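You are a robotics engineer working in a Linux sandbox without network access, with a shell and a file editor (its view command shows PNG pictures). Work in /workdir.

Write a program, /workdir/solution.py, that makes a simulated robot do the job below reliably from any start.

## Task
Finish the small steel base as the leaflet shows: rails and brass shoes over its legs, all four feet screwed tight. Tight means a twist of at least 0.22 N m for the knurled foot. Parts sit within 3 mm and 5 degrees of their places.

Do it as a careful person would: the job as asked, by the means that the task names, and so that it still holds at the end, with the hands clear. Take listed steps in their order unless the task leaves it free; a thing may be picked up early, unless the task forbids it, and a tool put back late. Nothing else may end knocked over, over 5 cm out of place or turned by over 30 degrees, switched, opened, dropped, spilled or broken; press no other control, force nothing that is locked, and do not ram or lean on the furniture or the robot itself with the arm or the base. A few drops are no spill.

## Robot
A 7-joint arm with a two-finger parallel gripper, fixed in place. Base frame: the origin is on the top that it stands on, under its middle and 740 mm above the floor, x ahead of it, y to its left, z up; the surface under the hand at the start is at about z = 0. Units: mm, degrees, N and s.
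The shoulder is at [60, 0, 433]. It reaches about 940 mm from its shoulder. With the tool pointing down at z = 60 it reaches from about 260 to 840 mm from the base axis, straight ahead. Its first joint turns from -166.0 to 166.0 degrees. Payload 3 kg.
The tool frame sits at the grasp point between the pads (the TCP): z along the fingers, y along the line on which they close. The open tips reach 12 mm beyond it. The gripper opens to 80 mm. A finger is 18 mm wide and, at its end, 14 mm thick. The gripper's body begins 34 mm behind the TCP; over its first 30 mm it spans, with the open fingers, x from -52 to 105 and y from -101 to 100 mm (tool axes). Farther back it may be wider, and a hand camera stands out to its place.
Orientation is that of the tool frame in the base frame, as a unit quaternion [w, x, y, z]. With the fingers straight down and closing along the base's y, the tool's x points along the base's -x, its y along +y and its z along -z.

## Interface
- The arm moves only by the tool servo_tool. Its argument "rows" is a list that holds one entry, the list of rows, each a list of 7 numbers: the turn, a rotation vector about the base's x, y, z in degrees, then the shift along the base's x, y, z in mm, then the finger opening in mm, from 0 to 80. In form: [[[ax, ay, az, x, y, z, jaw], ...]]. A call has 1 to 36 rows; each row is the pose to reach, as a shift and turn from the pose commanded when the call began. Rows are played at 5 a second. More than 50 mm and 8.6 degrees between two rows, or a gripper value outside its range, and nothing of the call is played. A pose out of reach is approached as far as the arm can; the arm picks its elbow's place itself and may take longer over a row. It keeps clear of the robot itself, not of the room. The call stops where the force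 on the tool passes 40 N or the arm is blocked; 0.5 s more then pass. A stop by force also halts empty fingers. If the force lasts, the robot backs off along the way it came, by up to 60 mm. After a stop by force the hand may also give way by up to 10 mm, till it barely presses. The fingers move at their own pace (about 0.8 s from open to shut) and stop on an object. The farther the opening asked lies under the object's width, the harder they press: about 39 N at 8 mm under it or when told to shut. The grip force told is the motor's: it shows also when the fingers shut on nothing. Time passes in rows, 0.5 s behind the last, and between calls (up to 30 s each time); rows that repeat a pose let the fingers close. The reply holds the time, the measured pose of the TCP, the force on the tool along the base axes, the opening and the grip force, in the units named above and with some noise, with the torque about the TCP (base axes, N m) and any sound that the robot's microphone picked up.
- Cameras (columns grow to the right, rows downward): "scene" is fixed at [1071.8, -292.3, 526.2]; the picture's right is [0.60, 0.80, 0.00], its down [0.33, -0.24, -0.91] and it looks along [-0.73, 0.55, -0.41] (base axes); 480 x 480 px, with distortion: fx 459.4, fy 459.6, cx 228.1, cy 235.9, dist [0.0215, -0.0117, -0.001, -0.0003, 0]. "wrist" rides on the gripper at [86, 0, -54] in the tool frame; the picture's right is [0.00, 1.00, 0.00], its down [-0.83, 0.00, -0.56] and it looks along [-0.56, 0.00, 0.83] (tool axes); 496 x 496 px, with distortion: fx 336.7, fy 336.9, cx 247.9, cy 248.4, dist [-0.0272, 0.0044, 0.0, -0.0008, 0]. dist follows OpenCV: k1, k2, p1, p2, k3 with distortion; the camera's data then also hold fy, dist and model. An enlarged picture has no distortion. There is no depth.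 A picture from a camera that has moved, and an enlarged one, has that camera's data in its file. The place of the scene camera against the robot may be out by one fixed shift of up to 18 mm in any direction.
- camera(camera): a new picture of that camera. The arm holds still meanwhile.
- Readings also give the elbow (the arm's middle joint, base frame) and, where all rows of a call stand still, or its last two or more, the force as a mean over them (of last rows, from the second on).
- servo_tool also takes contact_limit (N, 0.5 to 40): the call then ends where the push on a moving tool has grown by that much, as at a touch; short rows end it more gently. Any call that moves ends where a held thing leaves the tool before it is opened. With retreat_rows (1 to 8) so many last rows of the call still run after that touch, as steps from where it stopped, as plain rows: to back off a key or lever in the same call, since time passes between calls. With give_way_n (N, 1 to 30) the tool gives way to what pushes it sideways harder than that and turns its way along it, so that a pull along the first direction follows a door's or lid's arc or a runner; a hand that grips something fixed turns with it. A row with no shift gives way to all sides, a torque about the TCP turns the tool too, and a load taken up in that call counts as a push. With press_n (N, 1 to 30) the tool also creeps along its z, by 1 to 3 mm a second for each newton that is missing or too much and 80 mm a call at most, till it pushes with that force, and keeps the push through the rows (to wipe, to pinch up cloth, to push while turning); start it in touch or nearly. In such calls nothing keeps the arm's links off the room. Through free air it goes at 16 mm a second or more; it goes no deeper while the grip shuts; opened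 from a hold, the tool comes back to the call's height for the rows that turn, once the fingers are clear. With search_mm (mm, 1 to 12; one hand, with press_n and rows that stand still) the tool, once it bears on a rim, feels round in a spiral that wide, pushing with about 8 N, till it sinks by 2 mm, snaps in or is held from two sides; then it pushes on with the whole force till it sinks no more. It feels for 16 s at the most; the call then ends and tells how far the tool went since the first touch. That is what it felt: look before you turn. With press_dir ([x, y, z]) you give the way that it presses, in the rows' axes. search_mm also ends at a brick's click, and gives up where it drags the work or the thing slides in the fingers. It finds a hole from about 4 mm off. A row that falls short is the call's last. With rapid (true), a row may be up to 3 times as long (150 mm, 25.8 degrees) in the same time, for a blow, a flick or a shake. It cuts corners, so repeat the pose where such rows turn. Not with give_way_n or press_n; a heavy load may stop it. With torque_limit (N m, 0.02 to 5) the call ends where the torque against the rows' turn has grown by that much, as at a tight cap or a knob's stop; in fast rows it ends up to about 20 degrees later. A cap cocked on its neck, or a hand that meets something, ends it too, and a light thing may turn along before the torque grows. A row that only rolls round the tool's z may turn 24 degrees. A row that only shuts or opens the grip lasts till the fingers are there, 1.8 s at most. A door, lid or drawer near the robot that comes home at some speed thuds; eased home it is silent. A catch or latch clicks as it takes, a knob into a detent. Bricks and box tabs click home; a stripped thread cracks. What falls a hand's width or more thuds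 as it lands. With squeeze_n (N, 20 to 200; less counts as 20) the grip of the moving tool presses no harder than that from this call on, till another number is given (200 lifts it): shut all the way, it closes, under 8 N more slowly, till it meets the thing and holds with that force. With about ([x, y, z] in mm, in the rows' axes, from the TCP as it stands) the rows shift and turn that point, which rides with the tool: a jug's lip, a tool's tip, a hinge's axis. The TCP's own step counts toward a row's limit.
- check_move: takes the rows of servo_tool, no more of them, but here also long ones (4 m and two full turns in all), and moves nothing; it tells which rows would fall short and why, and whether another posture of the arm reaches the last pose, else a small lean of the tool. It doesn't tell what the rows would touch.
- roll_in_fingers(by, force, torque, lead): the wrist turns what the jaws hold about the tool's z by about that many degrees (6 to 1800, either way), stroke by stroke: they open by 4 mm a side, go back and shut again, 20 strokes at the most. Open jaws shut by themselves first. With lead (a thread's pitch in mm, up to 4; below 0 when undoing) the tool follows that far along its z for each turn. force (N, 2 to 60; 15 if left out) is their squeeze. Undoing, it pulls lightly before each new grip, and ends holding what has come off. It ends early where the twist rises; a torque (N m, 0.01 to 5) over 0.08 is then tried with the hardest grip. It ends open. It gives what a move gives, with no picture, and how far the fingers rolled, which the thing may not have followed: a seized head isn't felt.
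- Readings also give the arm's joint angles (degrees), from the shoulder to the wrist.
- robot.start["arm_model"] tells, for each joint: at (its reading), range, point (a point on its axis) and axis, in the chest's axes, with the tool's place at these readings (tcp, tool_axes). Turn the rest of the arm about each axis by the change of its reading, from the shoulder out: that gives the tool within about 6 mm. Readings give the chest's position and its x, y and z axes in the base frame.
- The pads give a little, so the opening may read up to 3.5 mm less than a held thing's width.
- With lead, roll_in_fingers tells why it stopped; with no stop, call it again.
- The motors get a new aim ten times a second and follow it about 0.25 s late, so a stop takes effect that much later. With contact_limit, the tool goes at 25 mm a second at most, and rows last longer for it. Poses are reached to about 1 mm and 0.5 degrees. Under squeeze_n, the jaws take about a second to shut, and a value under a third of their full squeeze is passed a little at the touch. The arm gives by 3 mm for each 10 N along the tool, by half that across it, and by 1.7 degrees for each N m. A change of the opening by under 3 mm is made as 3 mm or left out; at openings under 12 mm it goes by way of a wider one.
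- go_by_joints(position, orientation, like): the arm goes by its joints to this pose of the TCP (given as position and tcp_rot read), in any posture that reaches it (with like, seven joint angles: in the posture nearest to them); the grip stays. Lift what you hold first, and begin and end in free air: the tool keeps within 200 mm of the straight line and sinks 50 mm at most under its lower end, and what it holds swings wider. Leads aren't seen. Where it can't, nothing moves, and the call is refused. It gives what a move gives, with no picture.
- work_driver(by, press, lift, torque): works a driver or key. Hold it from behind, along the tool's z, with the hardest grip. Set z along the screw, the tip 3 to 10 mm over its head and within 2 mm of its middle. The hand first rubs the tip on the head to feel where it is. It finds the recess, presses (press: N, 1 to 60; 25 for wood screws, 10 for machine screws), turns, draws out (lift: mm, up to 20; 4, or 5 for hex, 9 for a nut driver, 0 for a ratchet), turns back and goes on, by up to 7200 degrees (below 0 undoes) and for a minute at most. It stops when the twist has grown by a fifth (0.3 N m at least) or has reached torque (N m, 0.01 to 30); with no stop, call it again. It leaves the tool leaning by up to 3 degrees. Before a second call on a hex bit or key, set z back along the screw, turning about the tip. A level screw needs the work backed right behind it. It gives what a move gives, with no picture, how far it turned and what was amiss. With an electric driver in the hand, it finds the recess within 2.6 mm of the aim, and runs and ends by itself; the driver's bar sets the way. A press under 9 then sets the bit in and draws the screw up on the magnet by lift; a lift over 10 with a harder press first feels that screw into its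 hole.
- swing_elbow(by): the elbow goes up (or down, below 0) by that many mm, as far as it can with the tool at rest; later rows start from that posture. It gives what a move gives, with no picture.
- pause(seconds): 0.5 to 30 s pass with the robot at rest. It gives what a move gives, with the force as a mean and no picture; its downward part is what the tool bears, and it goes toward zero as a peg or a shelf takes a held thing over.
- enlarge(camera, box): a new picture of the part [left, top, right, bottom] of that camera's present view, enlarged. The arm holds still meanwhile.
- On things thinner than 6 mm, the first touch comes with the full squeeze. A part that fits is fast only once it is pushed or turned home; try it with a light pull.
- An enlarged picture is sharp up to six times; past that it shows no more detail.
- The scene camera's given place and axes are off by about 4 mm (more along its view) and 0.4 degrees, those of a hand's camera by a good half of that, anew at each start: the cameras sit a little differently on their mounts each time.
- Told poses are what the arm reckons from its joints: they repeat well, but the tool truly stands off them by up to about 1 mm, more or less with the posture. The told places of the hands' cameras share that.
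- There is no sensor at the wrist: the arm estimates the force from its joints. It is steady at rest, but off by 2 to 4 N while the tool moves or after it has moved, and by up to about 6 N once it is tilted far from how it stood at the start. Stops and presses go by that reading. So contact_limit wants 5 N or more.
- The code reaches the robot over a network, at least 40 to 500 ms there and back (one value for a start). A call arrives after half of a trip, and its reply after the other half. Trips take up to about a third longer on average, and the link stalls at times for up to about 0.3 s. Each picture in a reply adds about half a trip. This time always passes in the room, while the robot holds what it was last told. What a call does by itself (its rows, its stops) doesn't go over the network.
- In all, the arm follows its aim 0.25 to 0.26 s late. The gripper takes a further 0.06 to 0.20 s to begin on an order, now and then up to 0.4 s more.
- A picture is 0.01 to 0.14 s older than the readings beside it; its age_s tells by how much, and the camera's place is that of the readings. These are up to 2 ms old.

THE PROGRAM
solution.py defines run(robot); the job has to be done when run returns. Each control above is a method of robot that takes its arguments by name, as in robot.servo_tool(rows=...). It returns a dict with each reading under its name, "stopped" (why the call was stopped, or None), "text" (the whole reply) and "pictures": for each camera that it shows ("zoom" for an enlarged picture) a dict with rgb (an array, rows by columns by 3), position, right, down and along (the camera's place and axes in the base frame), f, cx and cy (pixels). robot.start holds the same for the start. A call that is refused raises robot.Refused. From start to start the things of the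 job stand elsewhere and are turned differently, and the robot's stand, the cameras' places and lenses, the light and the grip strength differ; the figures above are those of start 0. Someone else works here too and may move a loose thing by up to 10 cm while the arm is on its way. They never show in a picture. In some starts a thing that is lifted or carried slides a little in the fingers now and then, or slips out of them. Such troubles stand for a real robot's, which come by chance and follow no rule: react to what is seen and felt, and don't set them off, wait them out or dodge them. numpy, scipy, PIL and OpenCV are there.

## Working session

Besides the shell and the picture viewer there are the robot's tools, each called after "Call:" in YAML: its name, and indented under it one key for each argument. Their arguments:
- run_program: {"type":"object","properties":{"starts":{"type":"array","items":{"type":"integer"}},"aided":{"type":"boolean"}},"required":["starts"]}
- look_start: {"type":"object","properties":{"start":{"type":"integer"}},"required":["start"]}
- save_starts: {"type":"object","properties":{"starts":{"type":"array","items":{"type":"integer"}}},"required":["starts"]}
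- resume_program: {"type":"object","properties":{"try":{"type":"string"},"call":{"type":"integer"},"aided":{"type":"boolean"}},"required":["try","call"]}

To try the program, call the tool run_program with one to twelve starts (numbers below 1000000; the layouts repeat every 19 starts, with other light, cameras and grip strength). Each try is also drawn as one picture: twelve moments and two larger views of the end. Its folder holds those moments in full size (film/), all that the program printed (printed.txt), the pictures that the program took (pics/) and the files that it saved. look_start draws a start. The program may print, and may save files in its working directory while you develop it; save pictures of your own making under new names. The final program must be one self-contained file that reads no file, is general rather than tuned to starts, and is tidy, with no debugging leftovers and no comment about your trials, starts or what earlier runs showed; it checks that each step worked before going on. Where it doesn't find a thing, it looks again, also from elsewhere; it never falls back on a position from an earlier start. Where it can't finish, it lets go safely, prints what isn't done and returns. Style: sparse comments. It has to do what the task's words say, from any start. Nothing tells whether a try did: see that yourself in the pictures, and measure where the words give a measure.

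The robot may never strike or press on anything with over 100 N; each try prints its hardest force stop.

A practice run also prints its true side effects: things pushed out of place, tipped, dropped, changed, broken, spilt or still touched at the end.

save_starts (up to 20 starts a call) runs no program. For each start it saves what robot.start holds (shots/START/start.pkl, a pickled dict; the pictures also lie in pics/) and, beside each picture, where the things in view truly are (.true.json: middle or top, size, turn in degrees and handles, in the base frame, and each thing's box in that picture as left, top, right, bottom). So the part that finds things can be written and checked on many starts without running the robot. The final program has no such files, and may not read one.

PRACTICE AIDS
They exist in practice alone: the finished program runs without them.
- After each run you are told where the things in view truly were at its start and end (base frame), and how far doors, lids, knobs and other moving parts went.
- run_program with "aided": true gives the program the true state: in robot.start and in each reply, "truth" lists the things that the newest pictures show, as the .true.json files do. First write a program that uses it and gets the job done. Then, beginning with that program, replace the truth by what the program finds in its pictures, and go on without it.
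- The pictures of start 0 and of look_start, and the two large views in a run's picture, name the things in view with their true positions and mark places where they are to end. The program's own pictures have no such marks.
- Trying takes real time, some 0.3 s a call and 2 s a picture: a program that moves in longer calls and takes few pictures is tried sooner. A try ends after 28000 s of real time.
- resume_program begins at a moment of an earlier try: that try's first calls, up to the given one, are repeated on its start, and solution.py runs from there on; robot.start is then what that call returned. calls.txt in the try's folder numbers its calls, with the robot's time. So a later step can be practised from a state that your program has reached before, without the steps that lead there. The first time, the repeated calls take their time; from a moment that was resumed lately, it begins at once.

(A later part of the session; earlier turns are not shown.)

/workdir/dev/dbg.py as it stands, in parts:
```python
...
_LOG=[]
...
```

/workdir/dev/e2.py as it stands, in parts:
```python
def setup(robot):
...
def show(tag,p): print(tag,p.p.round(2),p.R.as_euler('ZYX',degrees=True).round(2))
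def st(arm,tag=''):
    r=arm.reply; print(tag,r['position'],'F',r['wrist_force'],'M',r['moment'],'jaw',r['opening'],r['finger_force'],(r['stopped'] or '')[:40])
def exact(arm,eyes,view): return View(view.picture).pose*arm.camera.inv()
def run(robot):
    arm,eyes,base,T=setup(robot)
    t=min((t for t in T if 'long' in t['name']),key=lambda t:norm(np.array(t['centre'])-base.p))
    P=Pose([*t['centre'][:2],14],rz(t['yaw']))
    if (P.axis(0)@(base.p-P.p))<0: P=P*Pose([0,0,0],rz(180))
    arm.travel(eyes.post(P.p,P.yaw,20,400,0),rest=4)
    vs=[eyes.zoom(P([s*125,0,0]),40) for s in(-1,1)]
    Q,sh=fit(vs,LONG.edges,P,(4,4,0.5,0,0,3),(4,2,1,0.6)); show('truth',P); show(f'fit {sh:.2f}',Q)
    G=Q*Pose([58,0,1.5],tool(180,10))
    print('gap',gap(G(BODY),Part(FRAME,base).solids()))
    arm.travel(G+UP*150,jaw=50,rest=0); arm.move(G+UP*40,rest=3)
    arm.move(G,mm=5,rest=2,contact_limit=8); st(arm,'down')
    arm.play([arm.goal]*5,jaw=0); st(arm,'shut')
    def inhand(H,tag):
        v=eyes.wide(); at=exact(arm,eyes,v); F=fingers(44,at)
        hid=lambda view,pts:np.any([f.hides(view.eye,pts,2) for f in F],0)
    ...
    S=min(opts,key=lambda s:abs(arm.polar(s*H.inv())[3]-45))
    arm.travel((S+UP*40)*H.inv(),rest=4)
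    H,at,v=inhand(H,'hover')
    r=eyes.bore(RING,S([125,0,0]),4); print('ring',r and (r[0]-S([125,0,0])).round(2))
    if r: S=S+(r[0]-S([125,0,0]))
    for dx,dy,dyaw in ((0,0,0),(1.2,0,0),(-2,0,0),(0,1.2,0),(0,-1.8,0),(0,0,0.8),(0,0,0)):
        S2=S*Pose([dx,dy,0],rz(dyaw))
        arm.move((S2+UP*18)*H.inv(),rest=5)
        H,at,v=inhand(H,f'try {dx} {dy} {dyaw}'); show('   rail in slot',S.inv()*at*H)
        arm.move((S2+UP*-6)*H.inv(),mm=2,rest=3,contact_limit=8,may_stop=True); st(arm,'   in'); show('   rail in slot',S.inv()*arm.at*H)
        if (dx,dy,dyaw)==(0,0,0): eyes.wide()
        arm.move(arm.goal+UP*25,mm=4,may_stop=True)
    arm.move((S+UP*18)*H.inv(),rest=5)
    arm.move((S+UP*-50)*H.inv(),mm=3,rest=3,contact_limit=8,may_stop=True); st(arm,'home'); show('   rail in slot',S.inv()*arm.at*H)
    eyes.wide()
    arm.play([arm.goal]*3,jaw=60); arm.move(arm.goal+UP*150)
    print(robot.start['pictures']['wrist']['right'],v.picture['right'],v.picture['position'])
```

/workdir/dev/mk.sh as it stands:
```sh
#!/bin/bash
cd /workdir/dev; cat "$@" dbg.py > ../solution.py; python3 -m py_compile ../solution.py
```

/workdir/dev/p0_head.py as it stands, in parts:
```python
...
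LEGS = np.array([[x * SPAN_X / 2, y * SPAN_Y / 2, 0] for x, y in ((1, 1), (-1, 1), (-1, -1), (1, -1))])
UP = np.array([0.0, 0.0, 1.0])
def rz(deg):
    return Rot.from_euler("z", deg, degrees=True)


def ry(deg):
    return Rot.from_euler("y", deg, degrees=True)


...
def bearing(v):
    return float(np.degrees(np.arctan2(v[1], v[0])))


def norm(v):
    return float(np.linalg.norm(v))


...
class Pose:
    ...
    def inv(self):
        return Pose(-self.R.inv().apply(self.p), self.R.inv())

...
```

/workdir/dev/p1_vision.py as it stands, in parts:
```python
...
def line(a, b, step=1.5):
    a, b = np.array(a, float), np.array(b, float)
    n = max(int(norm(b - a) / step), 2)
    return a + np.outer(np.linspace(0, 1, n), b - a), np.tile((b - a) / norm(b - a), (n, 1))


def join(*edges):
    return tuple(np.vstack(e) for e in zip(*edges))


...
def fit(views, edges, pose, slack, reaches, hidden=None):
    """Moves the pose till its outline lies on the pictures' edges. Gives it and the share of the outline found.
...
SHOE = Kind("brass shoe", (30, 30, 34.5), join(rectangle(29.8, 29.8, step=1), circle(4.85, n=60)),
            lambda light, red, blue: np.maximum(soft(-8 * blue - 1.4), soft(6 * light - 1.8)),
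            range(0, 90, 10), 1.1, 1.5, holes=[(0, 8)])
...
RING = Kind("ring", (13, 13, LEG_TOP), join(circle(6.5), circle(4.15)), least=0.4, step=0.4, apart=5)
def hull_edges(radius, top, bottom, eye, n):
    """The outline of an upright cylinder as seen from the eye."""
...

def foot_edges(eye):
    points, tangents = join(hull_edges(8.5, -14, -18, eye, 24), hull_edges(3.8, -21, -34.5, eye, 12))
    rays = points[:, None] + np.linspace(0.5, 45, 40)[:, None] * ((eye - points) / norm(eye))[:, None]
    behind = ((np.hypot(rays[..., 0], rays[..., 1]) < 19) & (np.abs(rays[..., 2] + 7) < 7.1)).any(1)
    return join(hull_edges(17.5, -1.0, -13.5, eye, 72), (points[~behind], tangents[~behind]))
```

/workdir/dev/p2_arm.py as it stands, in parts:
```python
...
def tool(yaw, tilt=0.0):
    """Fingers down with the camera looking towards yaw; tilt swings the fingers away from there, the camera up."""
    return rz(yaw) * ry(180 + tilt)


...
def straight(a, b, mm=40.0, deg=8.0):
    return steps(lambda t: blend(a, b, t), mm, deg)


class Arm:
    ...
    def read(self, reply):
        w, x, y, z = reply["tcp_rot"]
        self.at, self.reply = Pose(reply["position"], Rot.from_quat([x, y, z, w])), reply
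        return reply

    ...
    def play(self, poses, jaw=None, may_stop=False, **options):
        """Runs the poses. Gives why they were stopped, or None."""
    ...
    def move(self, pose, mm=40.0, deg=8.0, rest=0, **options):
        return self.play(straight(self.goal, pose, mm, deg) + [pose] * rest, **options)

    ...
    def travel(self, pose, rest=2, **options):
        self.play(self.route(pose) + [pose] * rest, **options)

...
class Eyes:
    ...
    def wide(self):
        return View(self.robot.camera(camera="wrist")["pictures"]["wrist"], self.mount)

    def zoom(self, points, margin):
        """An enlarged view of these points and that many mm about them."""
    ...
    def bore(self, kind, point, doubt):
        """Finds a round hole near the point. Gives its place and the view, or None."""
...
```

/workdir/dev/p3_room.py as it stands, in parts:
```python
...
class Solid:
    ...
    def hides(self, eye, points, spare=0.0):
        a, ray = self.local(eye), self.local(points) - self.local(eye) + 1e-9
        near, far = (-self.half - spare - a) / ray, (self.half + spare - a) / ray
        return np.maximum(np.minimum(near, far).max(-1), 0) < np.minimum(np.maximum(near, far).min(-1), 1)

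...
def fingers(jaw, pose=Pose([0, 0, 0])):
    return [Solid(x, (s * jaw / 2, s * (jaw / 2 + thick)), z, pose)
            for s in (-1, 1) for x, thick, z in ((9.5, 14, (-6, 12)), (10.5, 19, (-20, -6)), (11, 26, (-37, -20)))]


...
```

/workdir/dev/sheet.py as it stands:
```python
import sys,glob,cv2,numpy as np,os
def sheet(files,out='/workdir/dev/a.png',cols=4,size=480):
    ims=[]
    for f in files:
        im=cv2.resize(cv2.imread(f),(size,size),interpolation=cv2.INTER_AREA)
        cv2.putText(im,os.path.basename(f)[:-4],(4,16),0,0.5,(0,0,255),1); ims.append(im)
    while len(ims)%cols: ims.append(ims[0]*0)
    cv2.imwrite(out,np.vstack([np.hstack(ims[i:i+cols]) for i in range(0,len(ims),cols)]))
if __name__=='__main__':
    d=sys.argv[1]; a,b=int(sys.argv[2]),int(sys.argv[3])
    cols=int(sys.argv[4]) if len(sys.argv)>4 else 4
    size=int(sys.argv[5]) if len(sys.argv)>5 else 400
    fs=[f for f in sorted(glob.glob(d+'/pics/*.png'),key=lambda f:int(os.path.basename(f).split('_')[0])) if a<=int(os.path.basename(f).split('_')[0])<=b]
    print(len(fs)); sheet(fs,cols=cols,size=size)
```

Call:
run_program:
  starts: [4]
  aided: true

```text
start 4: the program ran to its end; ended at 181 s after 83 calls; force stops 0; side effects: none; picture: runs/010_start4/film.png
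truly, at the start (base frame, mm): long walnut rail middle [694.0, 106.0, 7.0], turned -92.0 degrees; long walnut rail middle [763.0, 105.0, 7.0], turned -90.0 degrees; short maple rail middle [312.0, -43.0, 7.0], turned -90.0 degrees; short maple rail middle [242.0, -107.0, 7.0], turned -93.0 degrees; brass leg shoe middle [567.0, 165.0, 17.0], turned -125.0 degrees; brass leg shoe middle [450.0, 289.0, 17.0], turned -65.0 degrees; brass leg shoe middle [576.0, 300.0, 17.0], turned 107.0 degrees; brass leg shoe middle [508.0, 173.0, 17.0], turned -153.0 degrees; knurled foot middle [299.0, 295.0, 18.0], turned 95.0 degrees; knurled foot middle [573.0, 244.0, 18.0], turned -83.0 degrees; knurled foot middle [391.0, 312.0, 18.0], turned 7.0 degrees; knurled foot middle [231.0, 264.0, 18.0], turned -137.0 degrees; small steel base middle [500.0, 25.0, 70.0], turned 180.0 degrees
truly, at the end (base frame, mm): long walnut rail middle [500.0, 105.0, 87.0], turned -180.0 degrees; long walnut rail middle [763.0, 105.0, 7.0], turned -90.0 degrees; short maple rail middle [312.0, -43.0, 7.0], turned -90.0 degrees; short maple rail middle [242.0, -107.0, 7.0], turned -93.0 degrees; brass leg shoe middle [567.0, 165.0, 17.0], turned -125.0 degrees; brass leg shoe middle [450.0, 289.0, 17.0], turned -65.0 degrees; brass leg shoe middle [576.0, 300.0, 17.0], turned 107.0 degrees; brass leg shoe middle [508.0, 173.0, 17.0], turned -153.0 degrees; knurled foot middle [299.0, 295.0, 18.0], turned 95.0 degrees; knurled foot middle [573.0, 244.0, 18.0], turned -83.0 degrees; knurled foot middle [391.0, 312.0, 18.0], turned 7.0 degrees; knurled foot middle [231.0, 264.0, 18.0], turned -137.0 degrees; small steel base middle [500.0, 25.0, 70.0], turned -180.0 degrees
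215.9] F [1.0, 1.8, -1.5] M [-0.4, 0.14, -0.27] jaw 43.4 36.1 
lifted 0.87 [-56.95   0.54  -6.82] [   0.25   -9.43 -179.8 ]
hover 0.96 [-57.99   0.62  -7.49] [ 2.0000e-02 -1.0200e+01 -1.7987e+02]
ring [-0.16 -0.09  0.  ]
try 0 0 0 0.98 [-58.19   0.55  -7.31] [ 6.0000e-02 -9.9900e+00 -1.7996e+02]
   rail in slot [-0.3  -0.47 17.79] [ 0.18 -0.36 -0.11]
   in [441.2, 105.1, 137.3] F [-0.6, 0.8, -0.7] M [-0.24, -0.08, -0.07] jaw 43.4 36.2 
   rail in slot [-0.59 -0.13 -5.59] [0.06 0.   0.16]
try 1.2 0 0 0.97 [-58.12   0.55  -7.41] [ 6.0000e-02 -1.0070e+01 -1.7992e+02]
   rail in slot [ 1.55  0.11 17.67] [0.04 0.05 0.22]
   in [439.9, 105.5, 141.7] F [1.0, -0.1, -1.6] M [-0.18, 0.05, 0.14] jaw 43.4 35.7 stopped in row 16: the force on the tool
   rail in slot [ 0.76 -0.64 -0.96] [0.18 0.2  0.19]
try -2 0 0 0.97 [-58.36   0.71  -4.73] [-1.0000e-01 -7.4900e+00  1.7997e+02]
   rail in slot [-0.6  -0.2  15.38] [ 0.17 -2.7  -0.44]
   in [441.9, 105.0, 137.5] F [-4.1, 3.2, -0.9] M [-0.19, 0.04, 0.06] jaw 43.4 35.6 
   rail in slot [-1.16 -0.06 -6.08] [ 0.07 -0.65 -0.39]
try 0 1.2 0 0.97 [-57.67   0.81  -5.12] [-1.0000e-02 -7.5600e+00 -1.7969e+02]
   rail in slot [ 1.3   1.52 18.02] [-0.06 -0.27  0.34]
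   in [440.5, 104.1, 154.4] F [-0.7, 0.3, -1.2] M [-0.07, 0.17, -0.12] jaw 43.4 36.3 stopped in row 9: the force on the tool 
   rail in slot [ 0.85  0.75 11.78] [-0.03 -0.12 -0.15]
try 0 -1.8 0 0.94 [-58.15   0.75  -4.88] [-1.2000e-01 -7.6800e+00 -1.7988e+02]
   rail in slot [-0.25 -0.9  18.14] [0.05 0.12 0.04]
   in [440.5, 105.8, 137.6] F [0.0, 1.3, 0.1] M [-0.2, 0.07, 0.18] jaw 43.4 35.5 
   rail in slot [ 0.4 -0.9 -5.1] [0.12 0.23 0.1 ]
try 0 0 0.8 0.97 [-58.02   0.73  -4.42] [-2.0000e-02 -7.1200e+00 -1.7961e+02]
   rail in slot [ 0.06  0.84 17.56] [ 0.49 -0.71  0.35]
   in [441.1, 103.5, 153.4] F [-0.4, 0.0, -1.2] M [-0.25, 0.1, 0.06] jaw 43.4 36.3 stopped in row 10: the force on the tool
   rail in slot [0.02 0.95 9.8 ] [ 0.47 -0.79  0.36]
try 0 0 0 0.92 [-57.57   0.74  -2.5 ] [-1.0000e-01 -5.2400e+00 -1.7974e+02]
   rail in slot [ 0.27 -0.13 16.85] [ 0.03 -1.52 -0.09]
   in [441.2, 105.0, 137.4] F [-0.5, 0.3, -2.1] M [-0.31, 0.01, -0.15] jaw 43.4 35.8 
   rail in slot [ 0.42 -0.09 -5.17] [0.08 0.2  0.02]
home [441.1, 104.9, 96.1] F [-2.1, 0.3, 1.9] M [-0.35, -0.55, 0.2] jaw 43.4 35.8 stopped in row 36: the force on the tool
   rail in slot [ 5.100e-01  1.000e-02 -4.635e+01] [0.09 0.32 0.14]
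[ 6.0e-04  1.0e+00 -1.4e-03] [0.0017 1.     0.0045] [362.5 105.6 224.8]
```

```bash
cd /workdir; head -c 1500 runs/010_start4/printed.txt | tail -n +4; python3 dev/sheet.py runs/010_start4 50 66 3 480
```

```text
truth [694. 106.  14.] [-92.   0.   0.]
fit 0.96 [693.78 106.24  14.23] [-91.8   0.    0. ]
gap -7.929399820528851
down [692.1, 48.6, 16.1] F [0.2, 1.6, 0.4] M [-0.41, -0.07, -0.01] jaw 50.1 0.2 
shut [692.0, 48.6, 16.1] F [-1.3, 1.3, 0.1] M [-0.21, -0.14, -0.03] jaw 43.4 35.8 
expected [-57.38   0.    -8.59] [  0. -10. 180.]
table 0.85 [-56.65   0.57  -7.36] [ 4.0000e-02 -1.0150e+01  1.7994e+02]
up [691.7, 48.3, 215.9] F [1.0, 1.8, -1.5] M [-0.4, 0.14, -0.27] jaw 43.4 36.1 
lifted 0.87 [-56.95   0.54  -6.82] [   0.25   -9.43 -179.8 ]
hover 0.96 [-57.99   0.62  -7.49] [ 2.0000e-02 -1.0200e+01 -1.7987e+02]
ring [-0.16 -0.09  0.  ]
try 0 0 0 0.98 [-58.19   0.55  -7.31] [ 6.0000e-02 -9.9900e+00 -1.7996e+02]
   rail in slot [-0.3  -0.47 17.79] [ 0.18 -0.36 -0.11]
   in [441.2, 105.1, 137.3] F [-0.6, 0.8, -0.7] M [-0.24, -0.08, -0.07] jaw 43.4 36.2 
   rail in slot [-0.59 -0.13 -5.59] [0.06 0.   0.16]
try 1.2 0 0 0.97 [-58.12   0.55  -7.41] [ 6.0000e-02 -1.0070e+01 -1.7992e+02]
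   rail in slot [ 1.55  0.11 17.67] [0.04 0.05 0.22]
   in [439.9, 105.5, 141.7] F [1.0, -0.1, -1.6] M [-0.18, 0.05, 0.14] jaw 43.4 35.7 stopped in row 16: the force on the tool
   rail in slot [ 0.76 -0.64 -0.96] [0.18 0.2  0.19]
try -2 0 0 0.97 [-58.36   0.71  -4.73] [-1.0000e-01 -7.4906
```

View /workdir/dev/a.png

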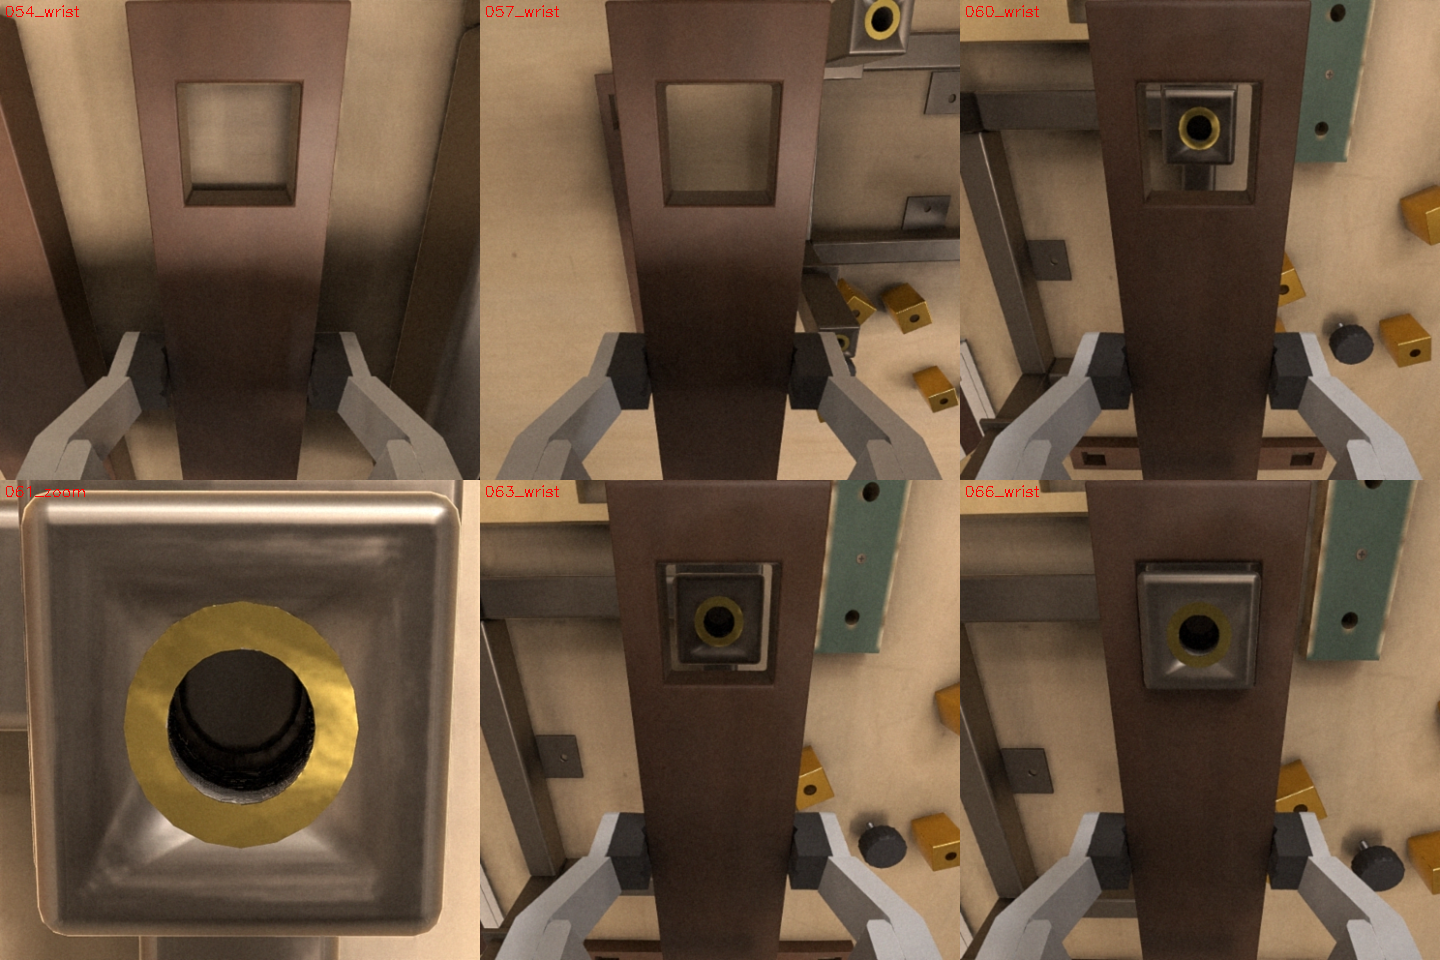

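```bash
cd /workdir/dev
python3 - <<'E'
s=open('p1_vision.py').read()
s=s[:s.index('def foot_edges')]+'''def foot_edges(eye):
    points, tangents = join(hull_edges(8.5, -16.5, -20, eye, 24), hull_edges(3.7, -22, -34.5, eye, 12))
    rays = points[:, None] + np.linspace(0.5, 45, 40)[:, None] * ((eye - points) / norm(eye))[:, None]
    behind = ((np.hypot(rays[..., 0], rays[..., 1]) < 19) & (np.abs(rays[..., 2] + 8) < 8.1)).any(1)
    return join(hull_edges(17.6, -1.0, -15.7, eye, 72), (points[~behind], tangents[~behind]))


def shoe_edges(eye):
    edges, half, height = [SHOE.edges], 14.9, SHOE.size[2]
    for turn in map(rz, range(0, 360, 90)):
        if turn.inv().apply(eye)[0] > half + 0.15 * eye[2]:
            edges += [line(*turn.apply([(half, -13, -height), (half, 13, -height)]), 1)]
            edges += [line(*turn.apply([(half, y, -3), (half, y, 2 - height)]), 1) for y in (-half, half)]
    return join(*edges)


'''
open('p1_vision.py','w').write(s)
s=open('e2.py').read()
open('e_lib.py','w').write('np.set_printoptions(suppress=True,linewidth=200)\n'+s[:s.index('def run')]+'''
def settle(arm,pose,amp=2.5,turn=1.0):
    k=[(-1)**i*(1-i/8) for i in range(8)]
    ps=[Pose(pose.p+a*amp*np.array([1,1,0])/1.41*(1 if i%4<2 else np.array([1,-1,0])),rz(a*turn)*pose.R) for i,a in enumerate(k)]
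    arm.play(straight(arm.goal,pose)+ps+[pose]*3)
def inhand(arm,eyes,H,edges,tag,jaw,slack=(3,1,2,1,3,1),zoom=True):
    v=eyes.zoom((arm.at*H)([0,0,-15]),32) if zoom else eyes.wide(); at=exact(arm,eyes,v); F=fingers(jaw,at)
    hid=lambda view,pts:np.any([f.hides(view.eye,pts,0.5) for f in F],0)
    W,sh=fit([v],edges,at*H,slack,(3,1.5,0.8,0.5),hid); H=at.inv()*W; show(f'{tag} {sh:.2f}',H*Pose([0,0,0],ry(180))); _LOG[-1].update(fit=(W.p,W.R.as_quat()),mount=eyes.mount,tag=tag); return H,at,v
''')
E
cat > e3.py <<'E'
def run(robot):
    arm,eyes,base,T=setup(robot)
    leg=base*Pose(LEGS[0]); ly=leg.yaw+90*round((bearing(leg.p-arm.shoulder)-leg.yaw)/90); leg=Pose(leg.p,rz(ly))
    t=max((t for t in T if 'shoe' in t['name']),key=lambda t:norm(np.array(t['centre'])-base.p))
    y=t['yaw']+90*round((bearing(t['centre']-arm.shoulder)-t['yaw'])/90)
    P=Pose([*t['centre'][:2],34.5],rz(y))
    G=P*Pose([0,0,-7],tool(0)); arm.travel(G+UP*70,jaw=50,rest=4)
    Q,sh=fit([eyes.zoom(P([0,0,-15]),35)],shoe_edges,P,(4,4,0.3,0,0,3),(4,2,1,0.6)); show('truth',P); show(f'fit {sh:.2f}',Q)
    G=Q*Pose([0,0,-7],tool(0)); arm.move(G,mm=5,rest=2,contact_limit=8); arm.play([arm.goal]*5,jaw=0); st(arm,'shut')
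    H=G.inv()*Q; show('expected',H*Pose([0,0,0],ry(180)))
    arm.move(G+UP*200,rest=3)
    H,_,_=inhand(arm,eyes,H,shoe_edges,'lifted',30)
    arm.travel((leg+UP*68)*H.inv(),rest=4)
    H,at,v=inhand(arm,eyes,H,shoe_edges,'hover',30)
    r=eyes.bore(RING,leg.p,4); print('ring',r and (r[0]-leg.p).round(2)); leg.p=r[0]
    for dx,dy in ((1.5,0),(0,-1.5),(0,0)):
        S=leg*Pose([dx,dy,0]); settle(arm,(S+UP*38)*H.inv()); show(f'try {dx} {dy}',leg.inv()*arm.at*H)
        arm.move((S+UP*(28 if dx or dy else 0))*H.inv(),mm=2,rest=2,contact_limit=6,may_stop=True); st(arm,'   in'); show('   in slot',leg.inv()*arm.at*H)
        if dx or dy: arm.move(arm.goal+UP*12,mm=4,may_stop=True)
    arm.play([arm.goal]*3,jaw=50); arm.move(arm.goal+UP*60,rest=3)
    Q,sh=fit([eyes.zoom(leg([0,0,-15]),35)],shoe_edges,leg+UP*2.5,(2,2,2,0,0,3),(3,2,1,0.6)); show(f'shoe on leg {sh:.2f}',leg.inv()*Q)
    t=max((t for t in T if 'foot' in t['name']),key=lambda t:t['centre'][1])
    P=Pose([*t['centre'][:2],35],rz(bearing(t['centre']-arm.shoulder)))
    G=P*Pose([0,0,-4],tool(0)); arm.travel(G+UP*70,jaw=52,rest=4)
    Q,sh=fit([eyes.zoom(P([0,0,-15]),35)],foot_edges,P,(4,4,0.3,1,1,0),(4,2,1,0.6)); show('truth',P); show(f'fit {sh:.2f}',Q); _LOG[-1].update(fit=(Q.p,Q.R.as_quat()),mount=eyes.mount,tag='foot')
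    G=Pose(Q.p,P.R)*Pose([0,0,-4],tool(0)); arm.move(G,mm=5,rest=2,contact_limit=8); arm.play([arm.goal]*5,jaw=0); st(arm,'shut')
    H=G.inv()*Q; show('expected',H*Pose([0,0,0],ry(180)))
    arm.move(G+UP*200,rest=3)
    H,_,_=inhand(arm,eyes,H,foot_edges,'lifted',35,(3,1,2,1,3,0))
    arm.travel((leg+UP*55)*H.inv(),rest=4)
    H,at,v=inhand(arm,eyes,H,foot_edges,'hover',35,(3,1,2,1,3,0))
    settle(arm,(leg+UP*42)*H.inv()); show('over',leg.inv()*arm.at*H)
    arm.move((leg+UP*25)*H.inv(),mm=2,rest=2,contact_limit=6,may_stop=True); st(arm,'   in'); show('   in slot',leg.inv()*arm.at*H)
    eyes.zoom(leg.p+UP*15,35)
    for i in range(4):
        r=arm.read(robot.roll_in_fingers(by=1800,lead=1.25,torque=0.45,force=15)); arm.goal=arm.at; arm.jaw=r['opening']; st(arm,'roll'); print('  ',{k:v for k,v in r.items() if k not in robot.start and k not in('text','stopped')}, r['text'][:330].replace('\n',' ; '))
        eyes.zoom(leg.p+UP*15,35)
        if 'twist' in r['text']: break
    arm.move(arm.goal+UP*60,jaw=60,rest=3); eyes.zoom(leg.p+UP*15,35)
    t=max((t for t in T if 'long' in t['name']),key=lambda t:t['centre'][0])
    G=Pose([t['centre'][0]-5,t['centre'][1],14+14],tool(0)); arm.travel(G+UP*20,jaw=50,rest=2)
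    arm.move(G+UP*-6,mm=2,contact_limit=6,may_stop=True); st(arm,'touch')
    arm.move(arm.goal+[-20,0,0],mm=3,rest=1,press_n=8,may_stop=True); st(arm,'drag')
    arm.move(arm.goal+UP*100)
E
./mk.sh p0_head.py p1_vision.py p2_arm.py p3_room.py e_lib.py e3.py
```

```text
(no output)
```

Call:
run_program:
  starts: [4]
  aided: true

```text
start 4: the program ran to its end; ended at 175 s after 79 calls; force stops 0; side effects: sb foot2 on the floor; picture: runs/011_start4/film.png
truly, at the start (base frame, mm): long walnut rail middle [694.0, 106.0, 7.0], turned -92.0 degrees; long walnut rail middle [763.0, 105.0, 7.0], turned -90.0 degrees; short maple rail middle [312.0, -43.0, 7.0], turned -90.0 degrees; short maple rail middle [242.0, -107.0, 7.0], turned -93.0 degrees; brass leg shoe middle [567.0, 165.0, 17.0], turned -125.0 degrees; brass leg shoe middle [450.0, 289.0, 17.0], turned -65.0 degrees; brass leg shoe middle [576.0, 300.0, 17.0], turned 107.0 degrees; brass leg shoe middle [508.0, 173.0, 17.0], turned -153.0 degrees; knurled foot middle [299.0, 295.0, 18.0], turned 95.0 degrees; knurled foot middle [573.0, 244.0, 18.0], turned -83.0 degrees; knurled foot middle [391.0, 312.0, 18.0], turned 7.0 degrees; knurled foot middle [231.0, 264.0, 18.0], turned -137.0 degrees; small steel base middle [500.0, 25.0, 70.0], turned 180.0 degrees
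truly, at the end (base frame, mm): long walnut rail middle [694.0, 106.0, 7.0], turned -92.0 degrees; long walnut rail middle [748.0, 105.0, 7.0], turned -91.0 degrees; short maple rail middle [312.0, -43.0, 7.0], turned -90.0 degrees; short maple rail middle [242.0, -107.0, 7.0], turned -93.0 degrees; brass leg shoe middle [568.0, 165.0, 17.0], turned -125.0 degrees; brass leg shoe middle [450.0, 292.0, 17.0], turned -65.0 degrees; brass leg shoe middle [480.0, 166.0, 15.0], turned -13.0 degrees; brass leg shoe middle [528.0, 166.0, 17.0], turned -154.0 degrees; knurled foot middle [299.0, 295.0, 18.0], turned 95.0 degrees; knurled foot middle [572.0, 243.0, 18.0], turned -83.0 degrees; knurled foot middle [231.0, 264.0, 18.0], turned -137.0 degrees; small steel base middle [492.0, 24.0, 70.0], turned -179.0 degrees; leaflet middle [800.0, -224.0, 133.0], turned 180.0 degrees
 F [-1.4, 0.9, 0.4] M [-0.23, -0.12, 0.19] jaw 0.0 26.7 
   in slot [-0.78  0.15 24.57] [-0.13 -0.12 -0.31]
roll [623.3, 106.7, 161.0] F [-1.4, 1.0, 0.5] M [-0.25, -0.12, 0.18] jaw 0.0 26.3 the jaws are shut, and hold nothing
   {'mean force': [-1.36, 0.96, 0.41], 'fingers rolled': 0.0, 'strokes': 0} t: 152.1 ; position: [623.3, 106.7, 161.0] ; tcp_rot: [-0.004, 0.001, 1.0, 0.0] ; wrist_force: [-1.4, 1.0, 0.5] ; mean force: [-1.36, 0.96, 0.41] ; moment: [-0.25, -0.12, 0.18] ; opening: 0.0 ; finger_force: 26.3 ; joint angles: [56.2, 42.2, -44.9, 117.9, 47.6, 40.3, -20.1] ; elbow: [250.0, 180.0, 628.1] ; chest position: [-0.1, 0.2, 432.9] ; chest a
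roll [623.3, 106.7, 161.0] F [-1.4, 0.9, 0.4] M [-0.24, -0.11, 0.19] jaw 0.0 26.7 the jaws are shut, and hold nothing
   {'mean force': [-1.37, 0.94, 0.43], 'fingers rolled': 0.0, 'strokes': 0} t: 154.5 ; position: [623.3, 106.7, 161.0] ; tcp_rot: [-0.004, 0.001, 1.0, 0.0] ; wrist_force: [-1.4, 0.9, 0.4] ; mean force: [-1.37, 0.94, 0.43] ; moment: [-0.24, -0.11, 0.19] ; opening: 0.0 ; finger_force: 26.7 ; joint angles: [56.2, 42.2, -44.9, 117.9, 47.6, 40.3, -20.1] ; elbow: [250.0, 180.0, 628.1] ; chest position: [-0.1, 0.2, 432.9] ; chest a
roll [623.3, 106.7, 161.0] F [-1.4, 1.0, 0.4] M [-0.24, -0.12, 0.18] jaw 0.0 26.1 the jaws are shut, and hold nothing
   {'mean force': [-1.39, 0.94, 0.43], 'fingers rolled': 0.0, 'strokes': 0} t: 157.0 ; position: [623.3, 106.7, 161.0] ; tcp_rot: [-0.004, 0.001, 1.0, 0.0] ; wrist_force: [-1.4, 1.0, 0.4] ; mean force: [-1.39, 0.94, 0.43] ; moment: [-0.24, -0.12, 0.18] ; opening: 0.0 ; finger_force: 26.1 ; joint angles: [56.2, 42.2, -44.9, 117.9, 47.6, 40.3, -20.1] ; elbow: [250.0, 180.0, 628.1] ; chest position: [-0.1, 0.2, 432.9] ; chest a
roll [623.3, 106.7, 161.0] F [-1.5, 0.9, 0.4] M [-0.24, -0.14, 0.2] jaw 0.0 26.2 the jaws are shut, and hold nothing
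   {'mean force': [-1.41, 0.93, 0.43], 'fingers rolled': 0.0, 'strokes': 0} t: 159.4 ; position: [623.3, 106.7, 161.0] ; tcp_rot: [-0.004, 0.001, 1.0, 0.0] ; wrist_force: [-1.5, 0.9, 0.4] ; mean force: [-1.41, 0.93, 0.43] ; moment: [-0.24, -0.14, 0.2] ; opening: 0.0 ; finger_force: 26.2 ; joint angles: [56.2, 42.2, -44.9, 117.9, 47.6, 40.3, -20.1] ; elbow: [250.0, 180.0, 628.1] ; chest position: [-0.1, 0.2, 432.9] ; chest ax
touch [757.9, 105.4, 26.3] F [-1.9, 2.2, 0.5] M [-0.23, -0.31, -0.05] jaw 50.1 0.0 stopped in row 18: the force on the tool
drag [741.2, 106.0, 26.1] F [6.5, 0.7, 7.9] M [-0.23, 0.28, -0.01] jaw 50.1 0.0
```

```bash
cd /workdir; head -c 2200 runs/011_start4/printed.txt | tail -n +3; python3 dev/sheet.py runs/011_start4 44 200 4 440
```

```text
truth [576.  300.   34.5] [17.  0.  0.]
fit 0.99 [575.81 300.69  34.22] [17.56  0.    0.  ]
shut [575.8, 300.8, 27.2] F [0.3, 0.7, 1.3] M [-0.31, -0.04, 0.02] jaw 29.7 35.8 
expected [ 0.  0. -7.] [ 0.  0. -0.]
lifted 1.00 [-1.    0.75 -5.54] [0.17 0.71 0.13]
hover 1.00 [-1.23  0.7  -5.4 ] [ 0.14  0.68 -0.02]
ring [-0.27  0.01  0.  ]
try 1.5 0 [ 1.5   0.14 38.21] [-0.16 -0.   -0.09]
   in [624.9, 104.9, 162.7] F [-1.3, -0.3, -1.1] M [0.0, -0.18, 0.07] jaw 29.7 36.5 
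   in slot [ 2.   -0.16 28.11] [-0.16 -0.   -0.09]
try 0 -1.5 [ 0.   -1.45 37.81] [ 0.07  0.11 -0.09]
   in [623.5, 104.4, 165.7] F [-0.8, 2.1, 0.0] M [-0.32, -0.09, 0.0] jaw 29.7 35.9 stopped in row 8: the force on the tool 
   in slot [ 0.6  -0.65 31.11] [ 0.07  0.11 -0.09]
try 0 0 [-1.22 -0.7  38.12] [ 0.07 -0.12  0.36]
   in [623.3, 104.1, 165.7] F [-0.3, 0.2, -0.8] M [-0.02, 0.05, 0.0] jaw 29.7 36.6 stopped in row 12: the force on the tool
   in slot [ 0.38 -1.01 31.12] [ 0.07 -0.12  0.48]
shoe on leg 0.92 [0.58 0.01 2.84] [-0.27  0.    0.  ]
truth [391. 312.  35.] [43.28  0.    0.  ]
fit 0.62 [391.23 311.89  35.01] [43.28 -0.08  0.15]
shut [390.3, 312.3, 30.5] F [-0.4, -0.5, -0.5] M [-0.05, -0.01, -0.01] jaw 0.0 26.5 
expected [ 0.  0. -4.] [ 0.   -0.08 -0.15]
lifted 0.62 [ 0.89 -0.26 -3.93] [ 0.   -0.59 -0.03]
hover 0.71 [ 0.03 -0.78 -3.57] [ 0.   -0.46  0.31]
over [-0.67 -0.05 41.57] [-0.13 -0.   -0.31]
   in [623.3, 106.7, 161.0] F [-1.4, 0.9, 0.4] M [-0.23, -0.12, 0.19] jaw 0.0 26.7 
   in slot [-0.78  0.15 24.57] [-0.13 -0.12 -0.31]
roll [623.3, 106.7, 161.0] F [-1.4, 1.0, 0.5] M [-0.25, -0.12, 0.18] jaw 0.0 26.3 the jaws are shut, and hold nothing
   {'mean force': [-1.36, 0.96, 0.41], 'fingers rolled': 0.0, 'strokes': 0} t: 152.1 ; position: [623.3, 106.7, 161.0] ; tcp_rot: [-0.004, 0.001, 1.0, 0.0] ; wrist_force: [-1.4, 1.0, 0.5] ; mean force: [-1.36, 0.96, 0.41] ; moment: [-0.25, -0.12, 0.18] ; opening: 0.0 ; finger_force: 26.3 ; joint angles: [56.2, 42.2, -44.9, 117.9, 47.6, 40.3, -20.1] ; elbow: [250.0, 180.014
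```

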